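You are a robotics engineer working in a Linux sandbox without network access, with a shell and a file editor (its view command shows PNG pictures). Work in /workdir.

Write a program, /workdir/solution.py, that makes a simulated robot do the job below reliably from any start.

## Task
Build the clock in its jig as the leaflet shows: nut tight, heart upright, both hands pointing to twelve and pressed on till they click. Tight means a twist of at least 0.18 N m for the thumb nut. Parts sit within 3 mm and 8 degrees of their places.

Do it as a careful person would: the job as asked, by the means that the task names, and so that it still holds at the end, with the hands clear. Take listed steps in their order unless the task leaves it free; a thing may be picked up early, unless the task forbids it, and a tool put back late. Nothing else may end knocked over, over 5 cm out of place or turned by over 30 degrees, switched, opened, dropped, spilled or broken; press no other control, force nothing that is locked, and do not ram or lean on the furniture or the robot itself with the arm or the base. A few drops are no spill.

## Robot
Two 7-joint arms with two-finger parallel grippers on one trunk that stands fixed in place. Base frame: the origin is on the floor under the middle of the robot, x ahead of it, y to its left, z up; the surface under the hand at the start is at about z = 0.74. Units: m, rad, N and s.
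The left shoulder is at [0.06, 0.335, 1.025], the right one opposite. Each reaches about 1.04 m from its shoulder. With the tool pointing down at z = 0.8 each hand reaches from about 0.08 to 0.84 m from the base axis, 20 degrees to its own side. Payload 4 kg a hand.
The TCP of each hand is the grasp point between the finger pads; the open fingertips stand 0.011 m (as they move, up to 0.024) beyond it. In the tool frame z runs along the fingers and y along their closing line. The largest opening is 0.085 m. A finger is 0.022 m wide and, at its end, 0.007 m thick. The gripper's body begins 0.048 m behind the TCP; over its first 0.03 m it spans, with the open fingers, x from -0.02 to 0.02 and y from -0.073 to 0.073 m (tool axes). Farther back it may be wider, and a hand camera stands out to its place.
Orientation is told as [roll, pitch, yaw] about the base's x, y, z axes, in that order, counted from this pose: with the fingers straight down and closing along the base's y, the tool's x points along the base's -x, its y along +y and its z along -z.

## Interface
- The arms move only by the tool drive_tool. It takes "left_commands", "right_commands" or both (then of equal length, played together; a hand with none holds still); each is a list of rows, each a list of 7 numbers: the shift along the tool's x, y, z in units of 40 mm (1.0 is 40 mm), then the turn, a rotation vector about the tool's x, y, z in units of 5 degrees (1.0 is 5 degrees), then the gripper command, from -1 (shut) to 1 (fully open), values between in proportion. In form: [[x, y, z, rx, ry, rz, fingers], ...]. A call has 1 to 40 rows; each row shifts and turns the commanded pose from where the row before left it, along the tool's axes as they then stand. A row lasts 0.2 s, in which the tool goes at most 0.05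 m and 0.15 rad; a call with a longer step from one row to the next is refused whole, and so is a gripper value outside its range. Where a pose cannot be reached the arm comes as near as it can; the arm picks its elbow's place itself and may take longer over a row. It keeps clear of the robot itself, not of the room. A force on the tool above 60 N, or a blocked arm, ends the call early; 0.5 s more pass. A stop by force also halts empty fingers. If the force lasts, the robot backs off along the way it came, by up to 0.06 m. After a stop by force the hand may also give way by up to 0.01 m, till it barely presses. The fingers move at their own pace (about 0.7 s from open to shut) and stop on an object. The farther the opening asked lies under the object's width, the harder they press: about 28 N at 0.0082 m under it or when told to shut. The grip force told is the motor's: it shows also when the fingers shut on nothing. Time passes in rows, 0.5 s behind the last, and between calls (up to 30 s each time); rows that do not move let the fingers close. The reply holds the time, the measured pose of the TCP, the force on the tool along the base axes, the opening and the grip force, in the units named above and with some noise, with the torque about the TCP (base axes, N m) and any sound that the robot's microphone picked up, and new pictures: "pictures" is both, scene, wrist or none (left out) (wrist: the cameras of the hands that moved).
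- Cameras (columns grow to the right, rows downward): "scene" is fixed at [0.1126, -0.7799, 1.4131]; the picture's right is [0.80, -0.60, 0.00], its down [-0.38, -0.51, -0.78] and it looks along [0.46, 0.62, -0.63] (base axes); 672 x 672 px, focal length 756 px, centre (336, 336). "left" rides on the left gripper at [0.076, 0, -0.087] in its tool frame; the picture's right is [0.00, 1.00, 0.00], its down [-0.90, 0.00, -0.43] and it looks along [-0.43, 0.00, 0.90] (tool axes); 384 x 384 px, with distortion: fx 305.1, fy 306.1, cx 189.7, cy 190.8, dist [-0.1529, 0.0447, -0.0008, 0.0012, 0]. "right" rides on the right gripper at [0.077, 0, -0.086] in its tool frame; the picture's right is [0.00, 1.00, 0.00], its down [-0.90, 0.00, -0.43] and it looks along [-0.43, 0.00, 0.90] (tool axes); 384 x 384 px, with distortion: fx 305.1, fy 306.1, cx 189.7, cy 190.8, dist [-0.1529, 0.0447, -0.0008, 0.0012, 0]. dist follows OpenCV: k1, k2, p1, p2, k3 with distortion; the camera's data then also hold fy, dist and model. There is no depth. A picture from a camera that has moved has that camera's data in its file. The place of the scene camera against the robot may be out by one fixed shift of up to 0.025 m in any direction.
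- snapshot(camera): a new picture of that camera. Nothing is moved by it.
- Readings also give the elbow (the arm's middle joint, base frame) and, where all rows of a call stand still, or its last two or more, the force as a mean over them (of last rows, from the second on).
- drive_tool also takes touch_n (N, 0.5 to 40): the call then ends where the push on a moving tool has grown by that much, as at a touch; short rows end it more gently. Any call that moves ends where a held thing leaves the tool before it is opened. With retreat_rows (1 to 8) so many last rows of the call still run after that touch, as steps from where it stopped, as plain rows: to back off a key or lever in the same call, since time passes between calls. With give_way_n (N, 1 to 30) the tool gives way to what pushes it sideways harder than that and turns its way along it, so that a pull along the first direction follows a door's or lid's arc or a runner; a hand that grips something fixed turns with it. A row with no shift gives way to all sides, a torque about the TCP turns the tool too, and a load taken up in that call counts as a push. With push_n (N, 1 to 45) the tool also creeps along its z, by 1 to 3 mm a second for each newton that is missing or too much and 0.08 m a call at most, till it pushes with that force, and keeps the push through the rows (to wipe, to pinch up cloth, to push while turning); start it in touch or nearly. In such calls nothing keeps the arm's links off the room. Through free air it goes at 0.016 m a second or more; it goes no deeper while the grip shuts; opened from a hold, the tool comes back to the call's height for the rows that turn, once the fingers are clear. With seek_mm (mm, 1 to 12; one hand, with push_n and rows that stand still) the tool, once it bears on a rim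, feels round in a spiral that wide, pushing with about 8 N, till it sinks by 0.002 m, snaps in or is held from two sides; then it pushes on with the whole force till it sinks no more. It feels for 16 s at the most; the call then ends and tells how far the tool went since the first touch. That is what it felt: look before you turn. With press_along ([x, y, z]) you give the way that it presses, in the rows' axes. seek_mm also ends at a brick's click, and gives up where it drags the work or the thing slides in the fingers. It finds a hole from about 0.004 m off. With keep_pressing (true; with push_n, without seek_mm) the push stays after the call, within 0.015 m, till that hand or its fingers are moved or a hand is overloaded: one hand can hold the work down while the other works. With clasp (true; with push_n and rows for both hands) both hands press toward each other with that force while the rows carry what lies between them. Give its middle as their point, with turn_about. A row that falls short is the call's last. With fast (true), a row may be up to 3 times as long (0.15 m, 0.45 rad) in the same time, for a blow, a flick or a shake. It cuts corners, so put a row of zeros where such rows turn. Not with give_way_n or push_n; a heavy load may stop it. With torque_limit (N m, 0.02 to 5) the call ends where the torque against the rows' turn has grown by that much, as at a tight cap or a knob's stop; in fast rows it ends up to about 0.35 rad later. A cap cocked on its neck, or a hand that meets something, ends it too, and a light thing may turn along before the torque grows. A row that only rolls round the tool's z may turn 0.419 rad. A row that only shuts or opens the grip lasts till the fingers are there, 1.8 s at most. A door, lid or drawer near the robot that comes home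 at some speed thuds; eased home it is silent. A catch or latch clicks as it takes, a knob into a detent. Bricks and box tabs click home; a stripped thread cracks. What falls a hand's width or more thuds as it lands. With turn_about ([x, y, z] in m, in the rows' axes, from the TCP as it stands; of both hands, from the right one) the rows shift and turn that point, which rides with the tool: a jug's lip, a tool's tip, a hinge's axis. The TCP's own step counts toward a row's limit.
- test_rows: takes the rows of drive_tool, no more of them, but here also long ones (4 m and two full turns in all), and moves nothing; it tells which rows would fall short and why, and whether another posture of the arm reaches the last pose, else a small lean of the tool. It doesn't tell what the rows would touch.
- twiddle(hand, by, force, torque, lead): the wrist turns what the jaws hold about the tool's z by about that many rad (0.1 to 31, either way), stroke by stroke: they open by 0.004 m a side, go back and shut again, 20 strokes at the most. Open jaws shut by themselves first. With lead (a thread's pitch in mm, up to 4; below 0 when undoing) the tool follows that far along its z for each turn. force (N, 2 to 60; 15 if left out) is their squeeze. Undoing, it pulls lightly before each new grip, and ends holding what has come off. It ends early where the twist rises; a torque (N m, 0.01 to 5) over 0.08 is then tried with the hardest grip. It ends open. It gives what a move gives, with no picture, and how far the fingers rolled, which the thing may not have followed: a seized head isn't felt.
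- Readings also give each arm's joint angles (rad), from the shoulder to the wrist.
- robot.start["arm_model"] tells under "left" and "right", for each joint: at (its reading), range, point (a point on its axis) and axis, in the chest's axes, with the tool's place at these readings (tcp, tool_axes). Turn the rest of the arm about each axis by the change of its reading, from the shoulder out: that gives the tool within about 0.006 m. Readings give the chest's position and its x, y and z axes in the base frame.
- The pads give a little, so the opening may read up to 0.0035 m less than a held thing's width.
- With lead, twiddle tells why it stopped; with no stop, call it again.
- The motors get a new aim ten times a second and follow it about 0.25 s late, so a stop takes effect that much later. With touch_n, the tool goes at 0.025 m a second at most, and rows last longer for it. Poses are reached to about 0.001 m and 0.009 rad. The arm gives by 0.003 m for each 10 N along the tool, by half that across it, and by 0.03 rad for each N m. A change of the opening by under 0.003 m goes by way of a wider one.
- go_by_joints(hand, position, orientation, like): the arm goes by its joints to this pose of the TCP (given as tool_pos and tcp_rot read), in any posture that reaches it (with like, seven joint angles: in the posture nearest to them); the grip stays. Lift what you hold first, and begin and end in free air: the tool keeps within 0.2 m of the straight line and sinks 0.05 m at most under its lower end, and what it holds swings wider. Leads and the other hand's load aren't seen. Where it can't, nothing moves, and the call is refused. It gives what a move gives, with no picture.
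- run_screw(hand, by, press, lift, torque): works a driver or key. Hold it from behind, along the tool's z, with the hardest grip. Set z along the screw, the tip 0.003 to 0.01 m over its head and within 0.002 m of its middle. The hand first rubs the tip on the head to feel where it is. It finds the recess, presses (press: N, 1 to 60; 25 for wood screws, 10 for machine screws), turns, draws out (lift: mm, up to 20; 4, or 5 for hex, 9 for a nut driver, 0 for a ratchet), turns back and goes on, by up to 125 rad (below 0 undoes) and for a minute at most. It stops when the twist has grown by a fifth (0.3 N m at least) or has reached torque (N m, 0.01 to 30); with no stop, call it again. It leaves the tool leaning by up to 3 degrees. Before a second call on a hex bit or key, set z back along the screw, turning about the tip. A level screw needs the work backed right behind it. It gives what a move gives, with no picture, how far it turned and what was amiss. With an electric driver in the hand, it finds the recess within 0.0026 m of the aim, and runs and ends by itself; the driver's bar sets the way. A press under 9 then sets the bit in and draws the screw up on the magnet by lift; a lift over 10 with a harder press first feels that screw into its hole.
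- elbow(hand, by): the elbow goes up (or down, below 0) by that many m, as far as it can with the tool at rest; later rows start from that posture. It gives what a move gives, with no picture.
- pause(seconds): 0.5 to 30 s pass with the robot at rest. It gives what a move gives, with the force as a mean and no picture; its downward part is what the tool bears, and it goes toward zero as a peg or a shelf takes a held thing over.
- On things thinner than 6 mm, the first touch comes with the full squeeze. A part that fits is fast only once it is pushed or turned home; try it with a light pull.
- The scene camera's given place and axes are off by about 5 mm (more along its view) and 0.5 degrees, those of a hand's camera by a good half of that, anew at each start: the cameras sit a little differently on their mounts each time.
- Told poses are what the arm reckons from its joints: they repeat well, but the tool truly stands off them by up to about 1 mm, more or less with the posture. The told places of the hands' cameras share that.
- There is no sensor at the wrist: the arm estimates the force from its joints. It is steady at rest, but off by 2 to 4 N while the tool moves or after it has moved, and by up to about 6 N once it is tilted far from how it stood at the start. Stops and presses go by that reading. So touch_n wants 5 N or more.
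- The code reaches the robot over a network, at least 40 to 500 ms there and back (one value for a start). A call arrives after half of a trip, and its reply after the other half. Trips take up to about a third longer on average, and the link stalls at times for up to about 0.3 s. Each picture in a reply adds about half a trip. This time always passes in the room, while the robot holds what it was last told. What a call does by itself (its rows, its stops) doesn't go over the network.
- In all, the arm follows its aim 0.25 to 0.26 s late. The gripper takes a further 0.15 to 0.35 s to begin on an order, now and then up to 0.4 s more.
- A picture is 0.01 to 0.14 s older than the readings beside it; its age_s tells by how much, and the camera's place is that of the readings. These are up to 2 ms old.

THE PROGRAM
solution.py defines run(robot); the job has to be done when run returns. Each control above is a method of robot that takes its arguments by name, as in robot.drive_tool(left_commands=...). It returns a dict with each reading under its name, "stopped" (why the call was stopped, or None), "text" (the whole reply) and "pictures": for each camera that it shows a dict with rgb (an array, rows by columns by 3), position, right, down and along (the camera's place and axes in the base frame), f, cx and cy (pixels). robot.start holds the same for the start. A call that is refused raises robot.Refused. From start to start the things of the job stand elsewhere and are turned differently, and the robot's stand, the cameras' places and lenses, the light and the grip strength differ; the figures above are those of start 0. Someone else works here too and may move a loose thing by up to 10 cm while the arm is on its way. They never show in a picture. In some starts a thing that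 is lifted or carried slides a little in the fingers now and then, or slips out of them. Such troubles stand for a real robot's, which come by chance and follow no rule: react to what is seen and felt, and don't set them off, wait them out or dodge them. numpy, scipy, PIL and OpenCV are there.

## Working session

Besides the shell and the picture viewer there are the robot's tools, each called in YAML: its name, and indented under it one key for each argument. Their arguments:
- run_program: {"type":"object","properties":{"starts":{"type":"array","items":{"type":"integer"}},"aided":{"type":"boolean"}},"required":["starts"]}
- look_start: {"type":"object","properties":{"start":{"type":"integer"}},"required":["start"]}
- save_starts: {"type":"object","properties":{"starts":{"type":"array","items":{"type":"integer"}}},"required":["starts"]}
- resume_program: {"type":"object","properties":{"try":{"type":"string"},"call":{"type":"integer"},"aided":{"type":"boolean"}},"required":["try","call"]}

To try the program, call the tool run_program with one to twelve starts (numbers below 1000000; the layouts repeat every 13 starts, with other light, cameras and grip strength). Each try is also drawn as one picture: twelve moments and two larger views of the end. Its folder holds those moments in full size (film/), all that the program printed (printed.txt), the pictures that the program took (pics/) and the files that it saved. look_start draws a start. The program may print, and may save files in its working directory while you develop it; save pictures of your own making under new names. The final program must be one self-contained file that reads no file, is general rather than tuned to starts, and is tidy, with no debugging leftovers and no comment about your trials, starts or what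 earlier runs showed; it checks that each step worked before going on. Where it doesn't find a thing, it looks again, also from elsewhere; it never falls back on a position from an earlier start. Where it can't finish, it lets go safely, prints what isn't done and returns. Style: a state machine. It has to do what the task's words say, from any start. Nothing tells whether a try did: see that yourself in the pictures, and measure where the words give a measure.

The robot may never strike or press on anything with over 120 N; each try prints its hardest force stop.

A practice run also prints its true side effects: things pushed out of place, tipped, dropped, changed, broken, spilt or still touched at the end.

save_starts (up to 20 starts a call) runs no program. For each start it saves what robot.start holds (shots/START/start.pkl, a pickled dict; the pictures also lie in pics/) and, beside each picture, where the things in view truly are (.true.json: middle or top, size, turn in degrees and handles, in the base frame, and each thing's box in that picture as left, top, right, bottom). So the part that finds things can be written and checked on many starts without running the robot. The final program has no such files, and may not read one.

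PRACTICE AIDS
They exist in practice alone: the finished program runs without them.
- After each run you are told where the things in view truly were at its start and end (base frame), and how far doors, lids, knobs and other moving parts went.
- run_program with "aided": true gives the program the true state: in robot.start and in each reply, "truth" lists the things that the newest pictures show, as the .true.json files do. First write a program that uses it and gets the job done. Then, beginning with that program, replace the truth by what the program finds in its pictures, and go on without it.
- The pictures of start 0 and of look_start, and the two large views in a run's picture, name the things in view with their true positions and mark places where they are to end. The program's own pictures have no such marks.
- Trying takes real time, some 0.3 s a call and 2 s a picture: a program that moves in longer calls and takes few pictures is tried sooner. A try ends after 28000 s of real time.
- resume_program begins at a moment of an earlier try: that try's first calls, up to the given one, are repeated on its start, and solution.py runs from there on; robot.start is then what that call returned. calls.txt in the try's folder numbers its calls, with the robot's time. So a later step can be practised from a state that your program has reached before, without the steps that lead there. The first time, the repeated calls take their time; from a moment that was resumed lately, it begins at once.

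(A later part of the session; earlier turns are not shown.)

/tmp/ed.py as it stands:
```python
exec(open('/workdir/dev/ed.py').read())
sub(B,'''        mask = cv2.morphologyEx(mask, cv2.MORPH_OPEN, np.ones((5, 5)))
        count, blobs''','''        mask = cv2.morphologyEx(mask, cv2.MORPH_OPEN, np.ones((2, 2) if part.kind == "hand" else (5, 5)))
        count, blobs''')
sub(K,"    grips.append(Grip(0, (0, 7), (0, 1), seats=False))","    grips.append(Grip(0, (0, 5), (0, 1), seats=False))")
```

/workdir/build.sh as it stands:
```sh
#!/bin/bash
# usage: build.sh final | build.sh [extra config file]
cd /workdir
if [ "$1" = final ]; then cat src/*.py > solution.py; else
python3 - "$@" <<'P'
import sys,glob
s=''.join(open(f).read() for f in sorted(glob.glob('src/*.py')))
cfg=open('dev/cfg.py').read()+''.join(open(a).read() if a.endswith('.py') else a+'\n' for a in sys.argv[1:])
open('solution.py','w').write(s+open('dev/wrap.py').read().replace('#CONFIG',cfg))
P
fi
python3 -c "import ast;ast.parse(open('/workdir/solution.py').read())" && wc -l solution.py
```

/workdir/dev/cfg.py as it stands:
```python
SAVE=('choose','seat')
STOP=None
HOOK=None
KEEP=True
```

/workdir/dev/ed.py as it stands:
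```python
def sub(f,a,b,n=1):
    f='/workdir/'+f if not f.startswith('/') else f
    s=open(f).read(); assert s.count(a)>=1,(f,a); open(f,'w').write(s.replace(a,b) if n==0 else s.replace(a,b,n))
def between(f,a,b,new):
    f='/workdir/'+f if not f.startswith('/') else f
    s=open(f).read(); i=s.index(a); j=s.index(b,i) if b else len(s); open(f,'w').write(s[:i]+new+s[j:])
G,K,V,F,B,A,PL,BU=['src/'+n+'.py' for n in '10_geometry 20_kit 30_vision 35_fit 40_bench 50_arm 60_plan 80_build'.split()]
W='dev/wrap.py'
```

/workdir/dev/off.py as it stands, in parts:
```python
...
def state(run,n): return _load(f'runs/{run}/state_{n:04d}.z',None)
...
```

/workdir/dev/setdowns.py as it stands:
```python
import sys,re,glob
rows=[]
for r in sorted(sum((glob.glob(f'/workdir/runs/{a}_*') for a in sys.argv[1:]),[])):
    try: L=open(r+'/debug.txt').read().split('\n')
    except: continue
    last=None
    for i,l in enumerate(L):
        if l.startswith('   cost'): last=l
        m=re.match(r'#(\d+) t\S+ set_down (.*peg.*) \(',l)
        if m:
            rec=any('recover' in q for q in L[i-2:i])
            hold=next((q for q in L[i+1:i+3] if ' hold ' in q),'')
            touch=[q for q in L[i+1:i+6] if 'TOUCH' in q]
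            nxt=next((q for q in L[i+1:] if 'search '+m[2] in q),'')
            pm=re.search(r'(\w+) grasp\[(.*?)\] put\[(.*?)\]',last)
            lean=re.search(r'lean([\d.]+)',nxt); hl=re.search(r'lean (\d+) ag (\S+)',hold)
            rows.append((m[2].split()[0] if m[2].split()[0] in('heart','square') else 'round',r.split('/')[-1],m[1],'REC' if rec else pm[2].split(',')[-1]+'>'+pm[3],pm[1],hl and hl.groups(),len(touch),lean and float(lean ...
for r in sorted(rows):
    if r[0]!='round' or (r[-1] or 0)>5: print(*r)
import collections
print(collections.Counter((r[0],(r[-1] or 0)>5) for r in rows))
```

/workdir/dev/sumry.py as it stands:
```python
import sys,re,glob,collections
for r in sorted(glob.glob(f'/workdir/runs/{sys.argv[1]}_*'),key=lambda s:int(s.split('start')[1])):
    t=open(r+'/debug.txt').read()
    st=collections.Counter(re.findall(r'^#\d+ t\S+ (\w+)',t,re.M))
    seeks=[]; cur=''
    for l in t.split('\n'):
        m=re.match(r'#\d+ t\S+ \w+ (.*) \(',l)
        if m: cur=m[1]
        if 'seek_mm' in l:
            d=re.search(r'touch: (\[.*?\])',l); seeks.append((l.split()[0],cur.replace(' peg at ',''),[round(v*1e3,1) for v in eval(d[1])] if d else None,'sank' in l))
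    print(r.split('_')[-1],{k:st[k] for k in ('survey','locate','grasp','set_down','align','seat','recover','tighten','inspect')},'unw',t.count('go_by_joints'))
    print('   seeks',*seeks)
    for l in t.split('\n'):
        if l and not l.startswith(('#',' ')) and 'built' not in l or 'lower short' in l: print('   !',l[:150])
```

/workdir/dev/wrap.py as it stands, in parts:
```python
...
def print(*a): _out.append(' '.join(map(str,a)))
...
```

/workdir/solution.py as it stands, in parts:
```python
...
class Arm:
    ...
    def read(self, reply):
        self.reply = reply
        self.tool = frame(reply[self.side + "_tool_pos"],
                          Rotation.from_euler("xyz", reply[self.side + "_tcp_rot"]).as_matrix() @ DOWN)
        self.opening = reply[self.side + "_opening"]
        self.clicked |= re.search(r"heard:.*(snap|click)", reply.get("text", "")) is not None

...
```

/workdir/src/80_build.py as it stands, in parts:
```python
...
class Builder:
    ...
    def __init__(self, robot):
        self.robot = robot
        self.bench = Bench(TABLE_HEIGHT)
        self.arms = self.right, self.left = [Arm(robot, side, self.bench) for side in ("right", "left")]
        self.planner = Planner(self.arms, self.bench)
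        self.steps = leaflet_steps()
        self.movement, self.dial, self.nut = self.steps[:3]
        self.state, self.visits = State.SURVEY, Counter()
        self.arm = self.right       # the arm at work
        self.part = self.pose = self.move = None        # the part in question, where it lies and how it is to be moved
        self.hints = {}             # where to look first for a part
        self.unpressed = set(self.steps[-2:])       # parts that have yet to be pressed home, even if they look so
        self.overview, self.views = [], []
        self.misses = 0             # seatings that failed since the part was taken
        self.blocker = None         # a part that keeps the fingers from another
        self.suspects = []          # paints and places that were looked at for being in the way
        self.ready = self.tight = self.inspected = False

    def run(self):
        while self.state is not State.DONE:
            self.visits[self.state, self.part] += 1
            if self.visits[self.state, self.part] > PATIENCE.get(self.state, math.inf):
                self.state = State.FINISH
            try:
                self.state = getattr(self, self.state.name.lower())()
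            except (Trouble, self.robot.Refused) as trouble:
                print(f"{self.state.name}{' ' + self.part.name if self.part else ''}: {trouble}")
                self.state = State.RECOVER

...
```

run_program:
  starts: [82,83,84,85,86,87,88,89,90,91,92,93]

```text
start 82: the program ran to its end; ended at 1098 s after 291 calls; force stops 0; side effects: none; picture: runs/030_start82/film.png
truly, at the start (base frame, m): clock movement middle [0.589, -0.014, 0.771], turned -7.0 degrees; clock dial middle [0.524, -0.399, 0.749], turned -152.0 degrees; round peg middle [0.492, 0.126, 0.752], turned 124.0 degrees; heart peg middle [0.672, -0.084, 0.751], turned -39.0 degrees; round peg middle [0.44, 0.251, 0.752], turned 129.0 degrees; round peg middle [0.724, -0.104, 0.752], turned -167.0 degrees; square peg middle [0.813, 0.188, 0.751], turned 93.0 degrees; round peg middle [0.758, -0.02, 0.752], turned -149.0 degrees; round peg middle [0.462, -0.078, 0.752], turned 129.0 degrees; square peg middle [0.805, 0.115, 0.751], turned -119.0 degrees; round peg middle [0.514, 0.2, 0.752], turned 118.0 degrees; square peg middle [0.398, 0.199, 0.751], turned -46.0 degrees; round peg middle [0.598, 0.309, 0.752], turned 17.0 degrees; round peg middle [0.736, 0.097, 0.752], turned 170.0 degrees; thumb nut middle [0.759, 0.25, 0.744], turned 75.0 degrees; hour hand middle [0.753, -0.232, 0.745], turned 113.0 degrees
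truly, at the end (base frame, m): clock movement middle [0.622, -0.179, 0.781], turned -90.0 degrees; clock dial middle [0.615, -0.18, 0.775], turned -90.0 degrees; round peg middle [0.545, -0.14, 0.779], turned 94.0 degrees; heart peg middle [0.694, -0.18, 0.778], turned -90.0 degrees; round peg middle [0.655, -0.249, 0.779], turned 88.0 degrees; round peg middle [0.654, -0.111, 0.779], turned -163.0 degrees; square peg middle [0.614, -0.1, 0.778], turned 90.0 degrees; round peg middle [0.545, -0.22, 0.779], turned -121.0 degrees; round peg middle [0.684, -0.22, 0.779], turned 117.0 degrees; square peg middle [0.615, -0.26, 0.778], turned 180.0 degrees; round peg middle [0.684, -0.14, 0.779], turned 88.0 degrees; square peg middle [0.535, -0.18, 0.778], turned -90.0 degrees; round peg middle [0.575, -0.249, 0.779], turned 32.0 degrees; thumb nut middle [0.614, -0.179, 0.789], turned -1.0 degrees; hour hand middle [0.634, -0.179, 0.8], turned -90.0 degrees; minute hand middle [0.644, -0.179, 0.812], turned -89.0 degrees
ALIGN square peg at 6: it slipped out of the fingers
The clock is built.
calls 291 cpu 72 built 17

start 83: the program ran to its end; ended at 1170 s after 319 calls; force stops 0; side effects: none; picture: runs/030_start83/film.png
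truly, at the start (base frame, m): clock movement middle [0.585, 0.014, 0.771], turned -10.0 degrees; clock dial middle [0.595, -0.463, 0.749], turned 81.0 degrees; round peg middle [0.712, 0.08, 0.752], turned -158.0 degrees; heart peg middle [0.517, 0.228, 0.751], turned -163.0 degrees; round peg middle [0.739, 0.239, 0.752], turned 111.0 degrees; round peg middle [0.682, -0.216, 0.752], turned -87.0 degrees; square peg middle [0.756, -0.099, 0.751], turned 24.0 degrees; round peg middle [0.711, 0.029, 0.752], turned -123.0 degrees; round peg middle [0.66, 0.009, 0.752], turned 171.0 degrees; square peg middle [0.704, 0.328, 0.751], turned 134.0 degrees; round peg middle [0.649, 0.058, 0.752], turned 124.0 degrees; square peg middle [0.522, 0.02, 0.751], turned -32.0 degrees; round peg middle [0.752, 0.132, 0.752], turned -104.0 degrees; round peg middle [0.414, 0.079, 0.752], turned 136.0 degrees; thumb nut middle [0.744, -0.031, 0.744], turned 24.0 degrees; hour hand middle [0.403, 0.026, 0.745], turned 108.0 degrees
truly, at the end (base frame, m): clock movement middle [0.622, -0.13, 0.781], turned -90.0 degrees; clock dial middle [0.614, -0.131, 0.775], turned -90.0 degrees; round peg middle [0.545, -0.09, 0.779], turned 171.0 degrees; heart peg middle [0.694, -0.131, 0.778], turned -89.0 degrees; round peg middle [0.654, -0.2, 0.779], turned 77.0 degrees; round peg middle [0.655, -0.062, 0.779], turned -28.0 degrees; square peg middle [0.615, -0.05, 0.778], turned 0.0 degrees; round peg middle [0.545, -0.17, 0.779], turned -140.0 degrees; round peg middle [0.684, -0.171, 0.779], turned 157.0 degrees; square peg middle [0.535, -0.13, 0.778], turned 90.0 degrees; round peg middle [0.684, -0.091, 0.779], turned 121.0 degrees; square peg middle [0.614, -0.21, 0.778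], turned -92.0 degrees; round peg middle [0.574, -0.2, 0.779], turned -135.0 degrees; round peg middle [0.575, -0.061, 0.779], turned 140.0 degrees; thumb nut middle [0.614, -0.13, 0.789], turned -19.0 degrees; hour hand middle [0.633, -0.13, 0.8], turned -90.0 degrees
GRASP dial: it slipped out of the fingers
The clock is built.
calls 319 cpu 76 built 17

start 84: the program ran to its end; ended at 1117 s after 290 calls; force stops 0; side effects: none; picture: runs/030_start84/film.png
truly, at the start (base frame, m): clock movement middle [0.583, -0.095, 0.771], turned -95.0 degrees; clock dial middle [0.491, -0.523, 0.749], turned -61.0 degrees; round peg middle [0.777, 0.074, 0.752], turned 90.0 degrees; heart peg middle [0.746, -0.232, 0.751], turned -166.0 degrees; round peg middle [0.427, -0.236, 0.752], turned 174.0 degrees; round peg middle [0.712, -0.356, 0.752], turned 7.0 degrees; square peg middle [0.667, 0.218, 0.751], turned 150.0 degrees; round peg middle [0.775, -0.026, 0.752], turned 88.0 degrees; round peg middle [0.75, -0.083, 0.752], turned -142.0 degrees; square peg middle [0.754, -0.308, 0.751], turned -96.0 degrees; round peg middle [0.736, -0.188, 0.752], turned -100.0 degrees; square peg middle [0.62, -0.161, 0.751], turned -149.0 degrees; round peg middle [0.755, 0.017, 0.752], turned -22.0 degrees; round peg middle [0.706, -0.3, 0.752], turned -77.0 degrees; thumb nut middle [0.882, -0.014, 0.744], turned 158.0 degrees; hour hand middle [0.736, -0.134, 0.745], turned -61.0 degrees
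truly, at the end (base frame, m): clock movement middle [0.622, -0.279, 0.781], turned -90.0 degrees; clock dial middle [0.615, -0.279, 0.775], turned -90.0 degrees; round peg middle [0.545, -0.24, 0.779], turned 57.0 degrees; heart peg middle [0.694, -0.278, 0.778], turned -89.0 degrees; round peg middle [0.654, -0.209, 0.779], turned 29.0 degrees; square peg middle [0.535, -0.28, 0.778], turned 91.0 degrees; round peg middle [0.546, -0.32, 0.779], turned 101.0 degrees; round peg middle [0.684, -0.318, 0.779], turned -143.0 degrees; round peg middle [0.683, -0.239, 0.779], turned -101.0 degrees; square peg middle [0.614, -0.199, 0.778], turned -90.0 degrees; round peg middle [0.575, -0.349, 0.779], turned -22.0 degrees; round peg middle [0.574, -0.21, 0.779], turned -42.0 degrees; thumb nut middle [0.614, -0.279, 0.789], turned 133.0 degrees
The clock is built.
calls 290 cpu 67 built 17

start 85: the program ran to its end; ended at 1132 s after 306 calls; force stops 0; side effects: none; picture: runs/030_start85/film.png
truly, at the start (base frame, m): clock movement middle [0.555, -0.001, 0.771], turned -86.0 degrees; clock dial middle [0.415, -0.404, 0.749], turned 156.0 degrees; round peg middle [0.858, 0.125, 0.752], turned 68.0 degrees; heart peg middle [0.444, 0.072, 0.751], turned -63.0 degrees; round peg middle [0.736, -0.118, 0.752], turned -73.0 degrees; round peg middle [0.34, 0.019, 0.752], turned 147.0 degrees; square peg middle [0.649, -0.085, 0.749], turned -92.0 degrees; round peg middle [0.491, -0.175, 0.752], turned 40.0 degrees; round peg middle [0.736, 0.152, 0.752], turned -23.0 degrees; square peg middle [0.754, 0.199, 0.751], turned -153.0 degrees; round peg middle [0.581, 0.255, 0.752], turned -180.0 degrees; square peg middle [0.628,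 0.022, 0.751], turned -13.0 degrees; round peg middle [0.748, -0.04, 0.752], turned 36.0 degrees; round peg middle [0.451, 0.23, 0.752], turned -44.0 degrees; thumb nut middle [0.614, -0.335, 0.744], turned 30.0 degrees; hour hand middle [0.503, -0.097, 0.745], turned 148.0 degrees
truly, at the end (base frame, m): clock movement middle [0.622, -0.18, 0.781], turned -90.0 degrees; clock dial middle [0.614, -0.18, 0.775], turned -90.0 degrees; round peg middle [0.544, -0.14, 0.779], turned 68.0 degrees; heart peg middle [0.694, -0.181, 0.778], turned -91.0 degrees; round peg middle [0.654, -0.25, 0.779], turned -73.0 degrees; round peg middle [0.654, -0.111, 0.779], turned 120.0 degrees; square peg middle [0.614, -0.1, 0.778], turned -91.0 degrees; round peg middle [0.544, -0.22, 0.779], turned 38.0 degrees; round peg middle [0.683, -0.221, 0.779], turned -9.0 degrees; square peg middle [0.534, -0.18, 0.778], turned 90.0 degrees; round peg middle [0.683, -0.141, 0.779], turned 118.0 degrees; square peg middle [0.614, -0.26, 0.778], turned -90.0 degrees; round peg middle [0.574, -0.25, 0.779], turned 22.0 degrees; round peg middle [0.574, -0.111, 0.779], turned -73.0 degrees; thumb nut middle [0.614, -0.18, 0.789], turned 36.0 degrees; hour hand middle [0.633, -0.181, 0.8], turned -92.0 degrees
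The clock is built.
calls 306 cpu 72 built 17

start 86: the program ran to its end; ended at 1106 s after 287 calls; force stops 0; side effects: none; picture: runs/030_start86/film.png
truly, at the start (base frame, m): clock movement middle [0.497, -0.081, 0.771], turned -175.0 degrees; clock dial middle [0.675, -0.525, 0.749], turned 79.0 degrees; round peg middle [0.408, -0.07, 0.752], turned 133.0 degrees; heart peg middle [0.409, 0.036, 0.751], turned 46.0 degrees; round peg middle [0.634, 0.233, 0.752], turned -33.0 degrees; round peg middle [0.64, -0.109, 0.752], turned 114.0 degrees; square peg middle [0.822, 0.004, 0.751], turned 64.0 degrees; round peg middle [0.537, -0.149, 0.752], turned -176.0 degrees; round peg middle [0.582, -0.089, 0.752], turned -95.0 degrees; square peg middle [0.643, -0.151, 0.751], turned -158.0 degrees; round peg middle [0.526, 0.224, 0.752], turned 128.0 degrees; square peg middle [0.504, 0.126, 0.751], turned 47.0 degrees; round peg middle [0.716, -0.098, 0.752], turned 58.0 degrees; round peg middle [0.624, -0.086, 0.75], turned 147.0 degrees; thumb nut middle [0.698, -0.168, 0.744], turned 23.0 degrees; hour hand middle [0.773, -0.351, 0.745], turned -166.0 degrees
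truly, at the end (base frame, m): clock dial middle [0.615, -0.28, 0.775], turned -90.0 degrees; round peg middle [0.545, -0.24, 0.779], turned 117.0 degrees; heart peg middle [0.695, -0.281, 0.778], turned -90.0 degrees; round peg middle [0.654, -0.35, 0.779], turned -75.0 degrees; round peg middle [0.655, -0.211, 0.779], turned 171.0 degrees; square peg middle [0.615, -0.201, 0.778], turned 90.0 degrees; round peg middle [0.545, -0.32, 0.779], turned 168.0 degrees; round peg middle [0.684, -0.321, 0.779], turned -123.0 degrees; square peg middle [0.614, -0.36, 0.778], turned -90.0 degrees; round peg middle [0.684, -0.241, 0.779], turned 97.0 degrees; square peg middle [0.535, -0.28, 0.778], turned 0.0 degrees; round peg middle [0.574, -0.349, 0.779], turned 43.0 degrees; round peg middle [0.575, -0.211, 0.779], turned 92.0 degrees; thumb nut middle [0.614, -0.28, 0.789], turned -19.0 degrees; hour hand middle [0.634, -0.28, 0.8], turned -91.0 degrees; minute hand middle [0.644, -0.28, 0.812], turned -91.0 degrees
The clock is built.
calls 287 cpu 66 built 17

start 87: the program ran to its end; ended at 1294 s after 343 calls; force stops 0; side effects: none; picture: runs/030_start87/film.png
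truly, at the start (base frame, m): clock movement middle [0.631, 0.107, 0.771], turned 90.0 degrees; clock dial middle [0.581, -0.38, 0.749], turned -9.0 degrees; round peg middle [0.448, 0.214, 0.752], turned -175.0 degrees; heart peg middle [0.763, 0.16, 0.751], turned -104.0 degrees; round peg middle [0.452, 0.127, 0.752], turned 69.0 degrees; round peg middle [0.719, -0.095, 0.752], turned 167.0 degrees; square peg middle [0.405, 0.288, 0.751], turned -154.0 degrees; round peg middle [0.505, -0.085, 0.752], turned 71.0 degrees; round peg middle [0.74, 0.106, 0.752], turned 97.0 degrees; square peg middle [0.765, -0.021, 0.751], turned 5.0 degrees; round peg middle [0.498, 0.008, 0.752], turned 75.0 degrees; square peg middle [0.553, 0.414, 0.751], turned 137.0 degrees; round peg middle [0.596, 0.44, 0.752], turned 26.0 degrees; round peg middle [0.809, 0.201, 0.752], turned -56.0 degrees; thumb nut middle [0.511, 0.29, 0.744], turned -175.0 degrees; hour hand middle [0.747, 0.241, 0.745], turned -33.0 degrees
truly, at the end (base frame, m): clock movement middle [0.622, -0.08, 0.781], turned -90.0 degrees; clock dial middle [0.614, -0.08, 0.775], turned -90.0 degrees; round peg middle [0.544, -0.04, 0.779], turned 142.0 degrees; heart peg middle [0.694, -0.079, 0.778], turned -90.0 degrees; round peg middle [0.654, -0.149, 0.779], turned 66.0 degrees; round peg middle [0.653, -0.01, 0.779], turned 173.0 degrees; square peg middle [0.534, -0.08, 0.778], turned -179.0 degrees; round peg middle [0.544, -0.12, 0.779], turned 70.0 degrees; round peg middle [0.683, -0.119, 0.779], turned 83.0 degrees; square peg middle [0.613, 0.0, 0.778], turned 0.0 degrees; round peg middle [0.683, -0.039, 0.779], turned 60.0 degrees; square peg middle [0.614, -0.16, 0.778], turned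 92.0 degrees; round peg middle [0.574, -0.149, 0.779], turned -32.0 degrees; round peg middle [0.573, -0.011, 0.779], turned -68.0 degrees; thumb nut middle [0.614, -0.08, 0.789], turned 120.0 degrees; hour hand middle [0.633, -0.08, 0.8], turned -90.0 degrees
the blue peg at 7 is no longer where it was
The clock is built.
calls 343 cpu 79 built 17

start 88: the program ran to its end; ended at 1201 s after 317 calls; force stops 0; side effects: none; picture: runs/030_start88/film.png
truly, at the start (base frame, m): clock movement middle [0.537, -0.049, 0.771], turned 71.0 degrees; clock dial middle [0.569, -0.53, 0.749], turned -95.0 degrees; round peg middle [0.772, 0.172, 0.752], turned 177.0 degrees; heart peg middle [0.439, 0.149, 0.751], turned 32.0 degrees; round peg middle [0.493, -0.126, 0.752], turned 98.0 degrees; round peg middle [0.661, -0.019, 0.752], turned 175.0 degrees; square peg middle [0.727, 0.111, 0.751], turned 48.0 degrees; round peg middle [0.727, -0.039, 0.752], turned -63.0 degrees; round peg middle [0.447, -0.05, 0.752], turned 5.0 degrees; square peg middle [0.666, 0.029, 0.749], turned -168.0 degrees; round peg middle [0.753, 0.249, 0.752], turned 44.0 degrees; square peg middle [0.811, 0.221, 0.751], turned -40.0 degrees; round peg middle [0.481, 0.102, 0.752], turned 117.0 degrees; round peg middle [0.732, 0.158, 0.752], turned 7.0 degrees; thumb nut middle [0.567, 0.281, 0.744], turned 5.0 degrees; hour hand middle [0.874, 0.105, 0.745], turned -57.0 degrees
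truly, at the end (base frame, m): clock movement middle [0.622, -0.18, 0.781], turned -90.0 degrees; clock dial middle [0.614, -0.18, 0.775], turned -90.0 degrees; round peg middle [0.544, -0.14, 0.779], turned 148.0 degrees; round peg middle [0.654, -0.249, 0.779], turned 82.0 degrees; round peg middle [0.654, -0.111, 0.779], turned 158.0 degrees; square peg middle [0.614, -0.1, 0.778], turned 0.0 degrees; round peg middle [0.544, -0.22, 0.779], turned -77.0 degrees; round peg middle [0.683, -0.22, 0.779], turned -10.0 degrees; square peg middle [0.614, -0.26, 0.778], turned -180.0 degrees; square peg middle [0.534, -0.18, 0.778], turned -91.0 degrees; round peg middle [0.574, -0.249, 0.779], turned 90.0 degrees; round peg middle [0.574, -0.111, 0.779], turned -23.0 degrees; thumb nut middle [0.614, -0.18, 0.789], turned -49.0 degrees; hour hand middle [0.633, -0.179, 0.8], turned -89.0 degrees; minute hand middle [0.644, -0.179, 0.812], turned -89.0 degrees
The clock is built.
calls 317 cpu 73 built 17

start 89: the program ran to its end; ended at 1173 s after 322 calls; force stops 0; side effects: none; picture: runs/030_start89/film.png
truly, at the start (base frame, m): clock movement middle [0.666, 0.22, 0.771], turned 7.0 degrees; clock dial middle [0.514, -0.549, 0.749], turned 69.0 degrees; round peg middle [0.813, -0.043, 0.752], turned 10.0 degrees; heart peg middle [0.865, 0.058, 0.751], turned -78.0 degrees; round peg middle [0.678, -0.101, 0.752], turned 150.0 degrees; round peg middle [0.702, -0.154, 0.752], turned -137.0 degrees; square peg middle [0.725, -0.064, 0.751], turned -4.0 degrees; round peg middle [0.653, -0.163, 0.752], turned -1.0 degrees; round peg middle [0.667, 0.168, 0.752], turned -58.0 degrees; square peg middle [0.767, -0.161, 0.751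], turned 160.0 degrees; round peg middle [0.757, 0.101, 0.752], turned -22.0 degrees; square peg middle [0.355, 0.055, 0.751], turned -71.0 degrees; round peg middle [0.765, 0.12, 0.75], turned -175.0 degrees; round peg middle [0.444, 0.156, 0.752], turned -67.0 degrees; thumb nut middle [0.611, -0.118, 0.744], turned -152.0 degrees; hour hand middle [0.771, -0.216, 0.745], turned 134.0 degrees
truly, at the end (base frame, m): clock movement middle [0.622, -0.28, 0.781], turned -90.0 degrees; clock dial middle [0.615, -0.281, 0.775], turned -91.0 degrees; round peg middle [0.546, -0.239, 0.779], turned 10.0 degrees; heart peg middle [0.694, -0.282, 0.778], turned -91.0 degrees; round peg middle [0.654, -0.351, 0.779], turned 133.0 degrees; round peg middle [0.656, -0.212, 0.779], turned -143.0 degrees; square peg middle [0.616, -0.201, 0.778], turned 0.0 degrees; round peg middle [0.545, -0.32, 0.779], turned -46.0 degrees; round peg middle [0.683, -0.321, 0.779], turned -1.0 degrees; square peg middle [0.613, -0.36, 0.778], turned 179.0 degrees; round peg middle [0.685, -0.242, 0.779], turned -38.0 degrees; square peg middle [0.535, -0.28, 0.778], turned -90.0 degrees; round peg middle [0.574, -0.349, 0.779], turned -169.0 degrees; round peg middle [0.576, -0.211, 0.779], turned -97.0 degrees; thumb nut middle [0.614, -0.28, 0.789], turned -162.0 degrees; hour hand middle [0.634, -0.28, 0.8], turned -90.0 degrees
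The clock is built.
calls 322 cpu 72 built 17

start 90: the program ran to its end; ended at 1058 s after 291 calls; force stops 0; side effects: none; picture: runs/030_start90/film.png
truly, at the start (base frame, m): clock movement middle [0.583, -0.022, 0.771], turned -95.0 degrees; clock dial middle [0.647, -0.411, 0.749], turned -171.0 degrees; round peg middle [0.397, -0.154, 0.752], turned 18.0 degrees; heart peg middle [0.736, 0.088, 0.751], turned -145.0 degrees; round peg middle [0.477, -0.085, 0.752], turned 103.0 degrees; round peg middle [0.579, 0.285, 0.752], turned -72.0 degrees; square peg middle [0.53, 0.316, 0.751], turned 96.0 degrees; round peg middle [0.742, 0.174, 0.752], turned -65.0 degrees; round peg middle [0.432, -0.232, 0.752], turned 136.0 degrees; square peg middle [0.792, 0.079, 0.751], turned 46.0 degrees; round peg middle [0.464, 0.012, 0.752], turned -45.0 degrees; square peg middle [0.689, -0.077, 0.751], turned 43.0 degrees; round peg middle [0.87, 0.07, 0.752], turned 23.0 degrees; round peg middle [0.725, -0.146, 0.752], turned -159.0 degrees; thumb nut middle [0.745, -0.051, 0.744], turned 59.0 degrees; hour hand middle [0.665, -0.016, 0.745], turned -54.0 degrees
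truly, at the end (base frame, m): clock movement middle [0.622, -0.18, 0.781], turned -90.0 degrees; clock dial middle [0.614, -0.18, 0.775], turned -90.0 degrees; heart peg middle [0.694, -0.18, 0.778], turned -90.0 degrees; round peg middle [0.654, -0.249, 0.779], turned 77.0 degrees; round peg middle [0.545, -0.22, 0.779], turned -94.0 degrees; round peg middle [0.684, -0.22, 0.779], turned 137.0 degrees; square peg middle [0.535, -0.18, 0.778], turned 90.0 degrees; square peg middle [0.614, -0.26, 0.778], turned 0.0 degrees; round peg middle [0.574, -0.25, 0.779], turned -8.0 degrees; thumb nut middle [0.614, -0.18, 0.789], turned 30.0 degrees; minute hand middle [0.644, -0.18, 0.812], turned -90.0 degrees
The clock is built.
calls 291 cpu 69 built 17

start 91: the program ran to its end; ended at 1180 s after 309 calls; force stops 0; side effects: none; picture: runs/030_start91/film.png
truly, at the start (base frame, m): clock movement middle [0.561, -0.002, 0.771], turned 103.0 degrees; clock dial middle [0.469, -0.441, 0.749], turned -49.0 degrees; round peg middle [0.562, -0.085, 0.752], turned -36.0 degrees; heart peg middle [0.72, -0.066, 0.751], turned 53.0 degrees; round peg middle [0.434, -0.01, 0.752], turned 89.0 degrees; round peg middle [0.764, -0.164, 0.752], turned 92.0 degrees; square peg middle [0.452, -0.089, 0.751], turned 17.0 degrees; round peg middle [0.426, -0.154, 0.752], turned -28.0 degrees; round peg middle [0.48, -0.232, 0.752], turned 155.0 degrees; square peg middle [0.729, 0.058, 0.751], turned 152.0 degrees; round peg middle [0.84, 0.157, 0.752], turned 34.0 degrees; square peg middle [0.475, -0.16, 0.751], turned 112.0 degrees; round peg middle [0.463, 0.131, 0.752], turned -82.0 degrees; round peg middle [0.471, 0.217, 0.752],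 turned 50.0 degrees; thumb nut middle [0.771, -0.066, 0.744], turned -46.0 degrees; hour hand middle [0.862, 0.073, 0.745], turned -119.0 degrees
truly, at the end (base frame, m): clock dial middle [0.614, -0.181, 0.775], turned -91.0 degrees; round peg middle [0.546, -0.139, 0.779], turned -35.0 degrees; round peg middle [0.656, -0.113, 0.779], turned 99.0 degrees; square peg middle [0.616, -0.101, 0.778], turned -1.0 degrees; square peg middle [0.535, -0.179, 0.778], turned 179.0 degrees; round peg middle [0.576, -0.11, 0.779], turned 19.0 degrees; thumb nut middle [0.614, -0.18, 0.789], turned -60.0 degrees; hour hand middle [0.633, -0.181, 0.8], turned -91.0 degrees; minute hand middle [0.644, -0.181, 0.812], turned -91.0 degrees
ALIGN square peg at 3: it slipped out of the fingers
The clock is built.
calls 309 cpu 73 built 17

start 92: the program ran to its end; ended at 1092 s after 303 calls; force stops 0; side effects: none; picture: runs/030_start92/film.png
truly, at the start (base frame, m): clock movement middle [0.396, 0.039, 0.771], turned -162.0 degrees; clock dial middle [0.581, -0.522, 0.749], turned -126.0 degrees; round peg middle [0.438, -0.116, 0.752], turned 81.0 degrees; heart peg middle [0.425, 0.17, 0.751], turned -103.0 degrees; round peg middle [0.485, 0.036, 0.752], turned -142.0 degrees; round peg middle [0.795, 0.297, 0.752], turned -87.0 degrees; square peg middle [0.413, -0.045, 0.751], turned 161.0 degrees; round peg middle [0.677, 0.003, 0.752], turned -74.0 degrees; round peg middle [0.555, 0.315, 0.752], turned -133.0 degrees; square peg middle [0.532, -0.007, 0.751], turned 30.0 degrees; round peg middle [0.744, -0.03, 0.752], turned 47.0 degrees; square peg middle [0.622, -0.044, 0.751], turned 46.0 degrees; round peg middle [0.802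, 0.097, 0.752], turned 103.0 degrees; round peg middle [0.485, 0.106, 0.752], turned -70.0 degrees; thumb nut middle [0.751, -0.278, 0.744], turned 159.0 degrees; hour hand middle [0.69, -0.069, 0.745], turned 91.0 degrees
truly, at the end (base frame, m): clock movement middle [0.622, -0.18, 0.781], turned -90.0 degrees; clock dial middle [0.614, -0.181, 0.775], turned -91.0 degrees; round peg middle [0.546, -0.14, 0.779], turned 82.0 degrees; heart peg middle [0.694, -0.181, 0.778], turned -91.0 degrees; round peg middle [0.654, -0.25, 0.779], turned 25.0 degrees; round peg middle [0.655, -0.112, 0.779], turned -118.0 degrees; square peg middle [0.614, -0.26, 0.778], turned 89.0 degrees; round peg middle [0.545, -0.22, 0.779], turned -89.0 degrees; round peg middle [0.683, -0.221, 0.779], turned -177.0 degrees; square peg middle [0.615, -0.101, 0.778], turned -2.0 degrees; round peg middle [0.684, -0.141, 0.779], turned 31.0 degrees; square peg middle [0.535, -0.18, 0.778], turned -1.0 degrees; round peg middle [0.574, -0.249, 0.779], turned 89.0 degrees; round peg middle [0.575, -0.111, 0.779], turned -88.0 degrees; thumb nut middle [0.614, -0.18, 0.789], turned -178.0 degrees; hour hand middle [0.633, -0.18, 0.8], turned -91.0 degrees
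The clock is built.
calls 303 cpu 69 built 17

start 93: the program ran to its end; ended at 1164 s after 295 calls; force stops 0; side effects: none; picture: runs/030_start93/film.png
truly, at the start (base frame, m): clock movement middle [0.499, 0.103, 0.771], turned 154.0 degrees; clock dial middle [0.611, -0.375, 0.749], turned 23.0 degrees; round peg middle [0.527, 0.368, 0.752], turned -151.0 degrees; heart peg middle [0.568, 0.205, 0.751], turned -106.0 degrees; round peg middle [0.671, 0.473, 0.752], turned 172.0 degrees; round peg middle [0.701, 0.135, 0.752], turned 88.0 degrees; square peg middle [0.756, 0.101, 0.751], turned 109.0 degrees; round peg middle [0.843, 0.271, 0.752], turned 77.0 degrees; round peg middle [0.617, 0.125, 0.752], turned 49.0 degrees; square peg middle [0.802, 0.092, 0.751], turned 21.0 degrees; round peg middle [0.779, 0.443, 0.752], turned -114.0 degrees; square peg middle [0.925, 0.378, 0.751], turned -58.0 degrees; round peg middle [0.699, 0.079, 0.752], turned -170.0 degrees; round peg middle [0.516, 0.186, 0.752], turned -115.0 degrees; thumb nut middle [0.672, -0.196, 0.744], turned 168.0 degrees; hour hand middle [0.738, -0.187, 0.745], turned 70.0 degrees
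truly, at the end (base frame, m): clock movement middle [0.672, -0.03, 0.781], turned -89.0 degrees; clock dial middle [0.664, -0.03, 0.775], turned -90.0 degrees; round peg middle [0.595, 0.01, 0.779], turned 179.0 degrees; round peg middle [0.704, -0.1, 0.779], turned 126.0 degrees; round peg middle [0.704, 0.039, 0.779], turned 87.0 degrees; square peg middle [0.664, -0.11, 0.778], turned 179.0 degrees; round peg middle [0.594, -0.07, 0.779], turned 48.0 degrees; square peg middle [0.584, -0.03, 0.778], turned 89.0 degrees; square peg middle [0.665, 0.05, 0.778], turned 180.0 degrees; round peg middle [0.624, -0.099, 0.779], turned 157.0 degrees; round peg middle [0.625, 0.039, 0.779], turned -132.0 degrees; thumb nut middle [0.664, -0.03, 0.789], turned 163.0 degrees; hour hand middle [0.683, -0.03, 0.8], turned -90.0 degrees; minute hand middle [0.694, -0.03, 0.812], turned -90.0 degrees
The clock is built.
calls 295 cpu 69 built 17
```

```bash
cd /workdir && R=$(ls -d runs/*_start93 | tail -1 | sed 's/runs.//; s/_.*//') && echo $R && python3 dev/sumry.py $R | grep -v "seeks$" | cut -c1-260; for s in $(seq 82 93); do echo -n "$s:$(grep -c 'heard: snap' runs/${R}_start$s/debug.txt) "; done; echo; grep -h "heard" runs/${R}_*/debug.txt | grep -v snap | cut -c1-250; python3 dev/setdowns.py $R | cut -c1-130
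```

```text
030
start82 {'survey': 1, 'locate': 21, 'grasp': 19, 'set_down': 1, 'align': 18, 'seat': 17, 'recover': 1, 'tighten': 1, 'inspect': 1} unw 0
   ! ALIGN square peg at 6: it slipped out of the fingers
start83 {'survey': 1, 'locate': 26, 'grasp': 19, 'set_down': 1, 'align': 18, 'seat': 18, 'recover': 1, 'tighten': 1, 'inspect': 1} unw 0
   seeks ('#52', 'movement', [-1.2, -0.6, 0.6], True) ('#133', 'square3', [0.7, -1.0, -7.8], True) ('#175', 'heart12', [0.2, 1.0, -8.1], True)
   ! GRASP dial: it slipped out of the fingers
start84 {'survey': 1, 'locate': 19, 'grasp': 18, 'set_down': 1, 'align': 17, 'seat': 17, 'recover': 0, 'tighten': 1, 'inspect': 1} unw 0
   seeks ('#121', 'square6', [1.1, -0.5, -0.1], False) ('#137', 'square9', [-3.3, 0.8, -7.7], True) ('#226', 'pink10', [-2.7, 2.3, -8.3], True)
start85 {'survey': 1, 'locate': 25, 'grasp': 19, 'set_down': 2, 'align': 17, 'seat': 17, 'recover': 0, 'tighten': 1, 'inspect': 1} unw 0
   seeks ('#156', 'square9', [-4.1, -0.4, -7.6], True)
start86 {'survey': 1, 'locate': 18, 'grasp': 18, 'set_down': 1, 'align': 17, 'seat': 17, 'recover': 0, 'tighten': 1, 'inspect': 1} unw 0
   seeks ('#133', 'heart12', [0.0, -1.2, -7.7], True) ('#160', 'green4', [-3.1, -0.1, -8.3], True)
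start87 {'survey': 1, 'locate': 27, 'grasp': 22, 'set_down': 4, 'align': 17, 'seat': 17, 'recover': 0, 'tighten': 1, 'inspect': 1} unw 0
   seeks ('#141', 'square6', [1.7, 2.0, -7.0], True) ('#262', 'purple8', [2.8, -0.5, -6.2], True)
   ! the blue peg at 7 is no longer where it was
start88 {'survey': 1, 'locate': 22, 'grasp': 20, 'set_down': 3, 'align': 17, 'seat': 17, 'recover': 0, 'tighten': 1, 'inspect': 1} unw 0
   seeks ('#253', 'purple8', [-0.5, -2.4, -9.7], True)
start89 {'survey': 1, 'locate': 22, 'grasp': 20, 'set_down': 3, 'align': 17, 'seat': 17, 'recover': 0, 'tighten': 1, 'inspect': 1} unw 0
   seeks ('#66', 'thumb nut', [-2.2, -1.5, -4.2], False)
start90 {'survey': 1, 'locate': 19, 'grasp': 18, 'set_down': 1, 'align': 17, 'seat': 17, 'recover': 0, 'tighten': 1, 'inspect': 1} unw 0
   seeks ('#146', 'heart12', [1.4, 1.5, -7.4], True) ('#162', 'teal5', [-0.6, 0.3, -7.5], True) ('#216', 'brown11', [-0.6, 2.4, -0.3], False) ('#256', 'blue7', [-0.3, -2.1, -8.0], True)
start91 {'survey': 1, 'locate': 23, 'grasp': 20, 'set_down': 2, 'align': 18, 'seat': 17, 'recover': 1, 'tighten': 1, 'inspect': 1} unw 0
   seeks ('#158', 'heart12', [0.1, -0.6, -7.7], True)
   ! ALIGN square peg at 3: it slipped out of the fingers
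start92 {'survey': 1, 'locate': 21, 'grasp': 19, 'set_down': 2, 'align': 17, 'seat': 17, 'recover': 0, 'tighten': 1, 'inspect': 1} unw 0
   seeks ('#94', 'square3', [-5.3, -0.1, -7.8], True) ('#122', 'square9', [-4.1, -0.8, -7.5], True)
start93 {'survey': 1, 'locate': 20, 'grasp': 18, 'set_down': 1, 'align': 17, 'seat': 17, 'recover': 0, 'tighten': 1, 'inspect': 1} unw 0
   seeks ('#148', 'heart12', [2.2, 1.6, -7.7], True)
82:2 83:2 84:2 85:2 86:2 87:2 88:2 89:2 90:2 91:2 92:2 93:2 
heart 030_start82 28 0>493.7,15.9,774.3,-150,0 right ('0', '0.92') 1 0.0
heart 030_start90 128 12>527.3,-24.5,763.5,210,59 left ('1', '0.96') 0 0.0
round 030_start87 277 0>415.9,150.2,768.2,240,-24 left ('90', '0.92') 0 90.0
round 030_start89 199 55>477.2,-110.1,767.7,-150,-35 right ('90', '0.93') 0 90.0
round 030_start92 174 45>398.0,-49.6,767.4,-150,-38 right ('100', '0.94') 0 90.0
square 030_start85 138 -35>533.7,-19.4,764.7,210,55 left ('1', '0.99') 0 0.0
square 030_start85 29 22>443.8,-33.4,768.1,60,22 left ('90', '0.93') 0 90.0
square 030_start88 102 -25>513.4,-10.4,767.5,-210,65 right ('2', '0.88') 0 0.0
Counter({('round', False): 11, ('round', True): 3, ('heart', False): 2, ('square', False): 2, ('square', True): 1})
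```

```bash
cd /workdir && rm -rf bak/src030 && cp -r src bak/src030 && ./build.sh final && sed -n 1,60p solution.py && echo ... && grep -n "open(\|pickle\|truth\|import \|print(" solution.py | cut -c1-150; echo; grep -n "#" solution.py | grep -iv "^.*# ----" | grep -i "start\|tri[ae]l\|run\b\|earlier\|batch\|debug\|todo" ; awk 'length>124' solution.py | wc -l; python3 -m pyflakes solution.py 2>&1 | head
```

```text
1940 solution.py
import itertools
import math
import re
from collections import Counter
from dataclasses import dataclass
from enum import Enum, auto
from functools import cache, cached_property

import cv2
import numpy as np
from scipy.spatial.transform import Rotation

MM = 0.001
DEG = math.pi / 180
TURN = 2 * math.pi
TABLE_HEIGHT = 0.74
Y, Z = np.eye(3)[1:]


# ---------------------------------------------------------------- geometry

def spin(vector):
    """Rotation matrix of a rotation vector."""
    return cv2.Rodrigues(np.asarray(vector, float))[0]


def spin_vector(rotation):
    """Rotation vector of a rotation matrix."""
    return Rotation.from_matrix(rotation).as_rotvec()


def frame(origin=(0, 0, 0), axes=None):
    """A 4 x 4 pose."""
    pose = np.eye(4)
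    pose[:3, 3] = origin
    if axes is not None:
        pose[:3, :3] = axes
    return pose


def upright(x, y, z, yaw=0.0):
    return frame((x, y, z), spin(Z * yaw))


def apply(pose, points):
    return np.asarray(points, float) @ pose[:3, :3].T + pose[:3, 3]


def inverse(pose):
    return frame(-pose[:3, :3].T @ pose[:3, 3], pose[:3, :3].T)


def azimuth(vector):
    return math.atan2(vector[1], vector[0])


def heading(angle):
    return np.array([math.cos(angle), math.sin(angle), 0.0])


...
1:import itertools
2:import math
3:import re
4:from collections import Counter
5:from dataclasses import dataclass
6:from enum import Enum, auto
7:from functools import cache, cached_property
9:import cv2
10:import numpy as np
11:from scipy.spatial.transform import Rotation
1467:                print(f"{self.state.name}{' ' + self.part.name if self.part else ''}: {trouble}")
1538:    def reopen(self, part):
1547:        print(f"the {self.part.name} {reason}")
1750:            self.reopen(self.movement)
1886:            print(f"the {part.name} is not seen to be in its place")
1887:            self.reopen(part)
1931:            print(f"the hands are not clear: {trouble}")
1935:        print("Not done: " + ", ".join(undone) if undone else "The clock is built.")

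0
python3.13: No module named pyflakes
```

```bash
cd /workdir && grep -n '"""\|#' src/10_geometry.py src/30_vision.py src/35_fit.py | cut -d: -f3- | cut -c1-170
```

```text
# ---------------------------------------------------------------- geometry
    """Rotation matrix of a rotation vector."""
    """Rotation vector of a rotation matrix."""
    """A 4 x 4 pose."""
    """Angle between a pose's z and the vertical."""
    """A body made of convex pieces.
    """
        """Points along all edges, 3 mm apart or so."""
        """Signed distance of points from every face's plane."""
        """A lower bound of each point's distance from each piece, below zero inside it."""
        """Whether the body stands between the eye and each point."""
        """Evenly spaced places on the edges that the eye sees: (edge numbers, fractions along them)."""
# ---------------------------------------------------------------- vision
# Paints as (log red/green, log blue/green, least and most log brightness), relative to the table.
LABEL = {paint: number for number, paint in enumerate([*PAINTS, "glare"])}     # glare may hide any paint
    """The labels that a paint may get."""
    """A mask without what is thinner than so many cells."""
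    """How unlike a paint each tone is."""
    if paint == "black":    # its dark sides mirror the table
    """The fingers and the palm as the hand's camera sees them, in the tool frame."""
    """How far the fingertips stand beyond the TCP."""
    """A picture of a hand's camera, with the tool's pose and the correction of the camera's mount."""
        """Whether points lie in the picture and behind neither the gripper nor the other bodies."""
        """The pixels that the gripper leaves free."""
        """Log chroma and log brightness of each pixel, relative to the table around it."""
        """The middle pixel of the largest patch of these paints, if there is any."""
        """1 where a paint may be seen; with None, where anything is."""
    """The one with the highest score among pairs of something and its score."""
    """Search the picture across each edge of the body, up to reach pixels to either side.
    """
    """Move a body until its edges lie on those in the views.
    """
    """How well the colours of a view match a small body: the overlap, 0 to 1, and the best pixel within the window."""
    """The pose in which a body, so turned, lies on height z with its first piece over (x, y)."""
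    """Find how a part lies near a spot, on one of the floors, from views of which the first looks down.
    """
    """Fit a resting part freely, then set it exactly level where it nearly is."""
    """Turn a dial till its holes, the one for the pin too, lie on the darkest places of the views."""
    """The pose of a dial that lies about as at the start, level unless some tilt is allowed, and the agreement."""
    """The pose of the dial, lying on the table near a spot or propped on something, and the agreement."""
    """The pose of the leaflet behind the jig: its foot by its edge, its sides by where its stand hides the table."""
    """Whether the views show the part's own paint on it, where there is least glare; brass passes for any warm paint."""
    """Where the closing fingers have shoved a part that lay so, and the agreement; a hand may swing on its hub."""
    """How a part sits in the fingers now: its pose in the tool frame, and the agreement.
    """
    if shape is DIAL:       # its many holes leave no doubt
```

```bash
cd /workdir && grep -n -A8 "lies about as at the start" src/35_fit.py | cut -c1-140; grep -n -B1 "lies about as at the start" src/35_fit.py | head -1; python3 - <<'E'
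exec(open('/workdir/dev/ed.py').read())
sub(F,'The pose of a dial that lies about as at the start,','The pose of a dial that lies about as guessed,')
sub(BU,'''        self.robot = robot
        self.bench = Bench''','''        self.mishaps = (Trouble, robot.Refused, ValueError, cv2.error)      # the last two: a picture shows too little
        self.bench = Bench''')
sub(BU,'''            except (Trouble, self.robot.Refused) as trouble:
                print(f"{self.state.name}''','''            except self.mishaps as trouble:
                print(f"{self.state.name}''')
sub(BU,'''        except (Trouble, self.robot.Refused) as trouble:
            print(f"the hands''','''        except self.mishaps as trouble:
            print(f"the hands''')
E
grep -n "self.robot" src/80_build.py; sed -i 's/^    for a in b.arms: vars(a).setdefault(.cramped.,False)/    b.robot=r; vars(b).setdefault("mishaps",(Trouble,robot.Refused))/' dev/wrap.py; sed -i 's/if isinstance(o,Rec): return .robot./if isinstance(o,Rec): return "robot"\n            if isinstance(o,tuple) and o and o[0] is Trouble: return "mishaps"/; s/return robot if k==.robot. else/return robot if k=="robot" else (Trouble,getattr(robot,"Refused",Trouble)) if k=="mishaps" else/' dev/wrap.py; ./build.sh final; awk 'length>124' solution.py | wc -l; diff -r bak/src030 src
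```

```text
180:    """The pose of a dial that lies about as at the start, level unless some tilt is allowed, and the agreement."""
181-    slack = (12, 12, 1 + tilt, tilt, tilt, 0)
182-    pose, _ = fit(PLAIN_DIAL, start, views, slack, (16, 12, 8, 5, 3, 2), mount=mount)
183-    return fit(DIAL, turned_to_holes(pose, views), views, (3, 3, 1, tilt / 4, tilt / 4, 2), (4, 3, 2, 1.5), mount=mount)
184-
185-
186-def search_dial(views, spot):
187-    """The pose of the dial, lying on the table near a spot or propped on something, and the agreement."""
188-    hubs, best = [views[0].largest(*WARM), views[0].project(spot + 19 * MM * Z)], (None, 0.0)
179-def fit_dial(start, views, mount=None, tilt=0):
1940 solution.py
0
diff -r bak/src030/35_fit.py src/35_fit.py
180c180
<     """The pose of a dial that lies about as at the start, level unless some tilt is allowed, and the agreement."""
---
>     """The pose of a dial that lies about as guessed, level unless some tilt is allowed, and the agreement."""
diff -r bak/src030/80_build.py src/80_build.py
42c42
<         self.robot = robot
---
>         self.mishaps = (Trouble, robot.Refused, ValueError, cv2.error)      # the last two: a picture shows too little
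66c66
<             except (Trouble, self.robot.Refused) as trouble:
---
>             except self.mishaps as trouble:
530c530
<         except (Trouble, self.robot.Refused) as trouble:
---
>         except self.mishaps as trouble:
```

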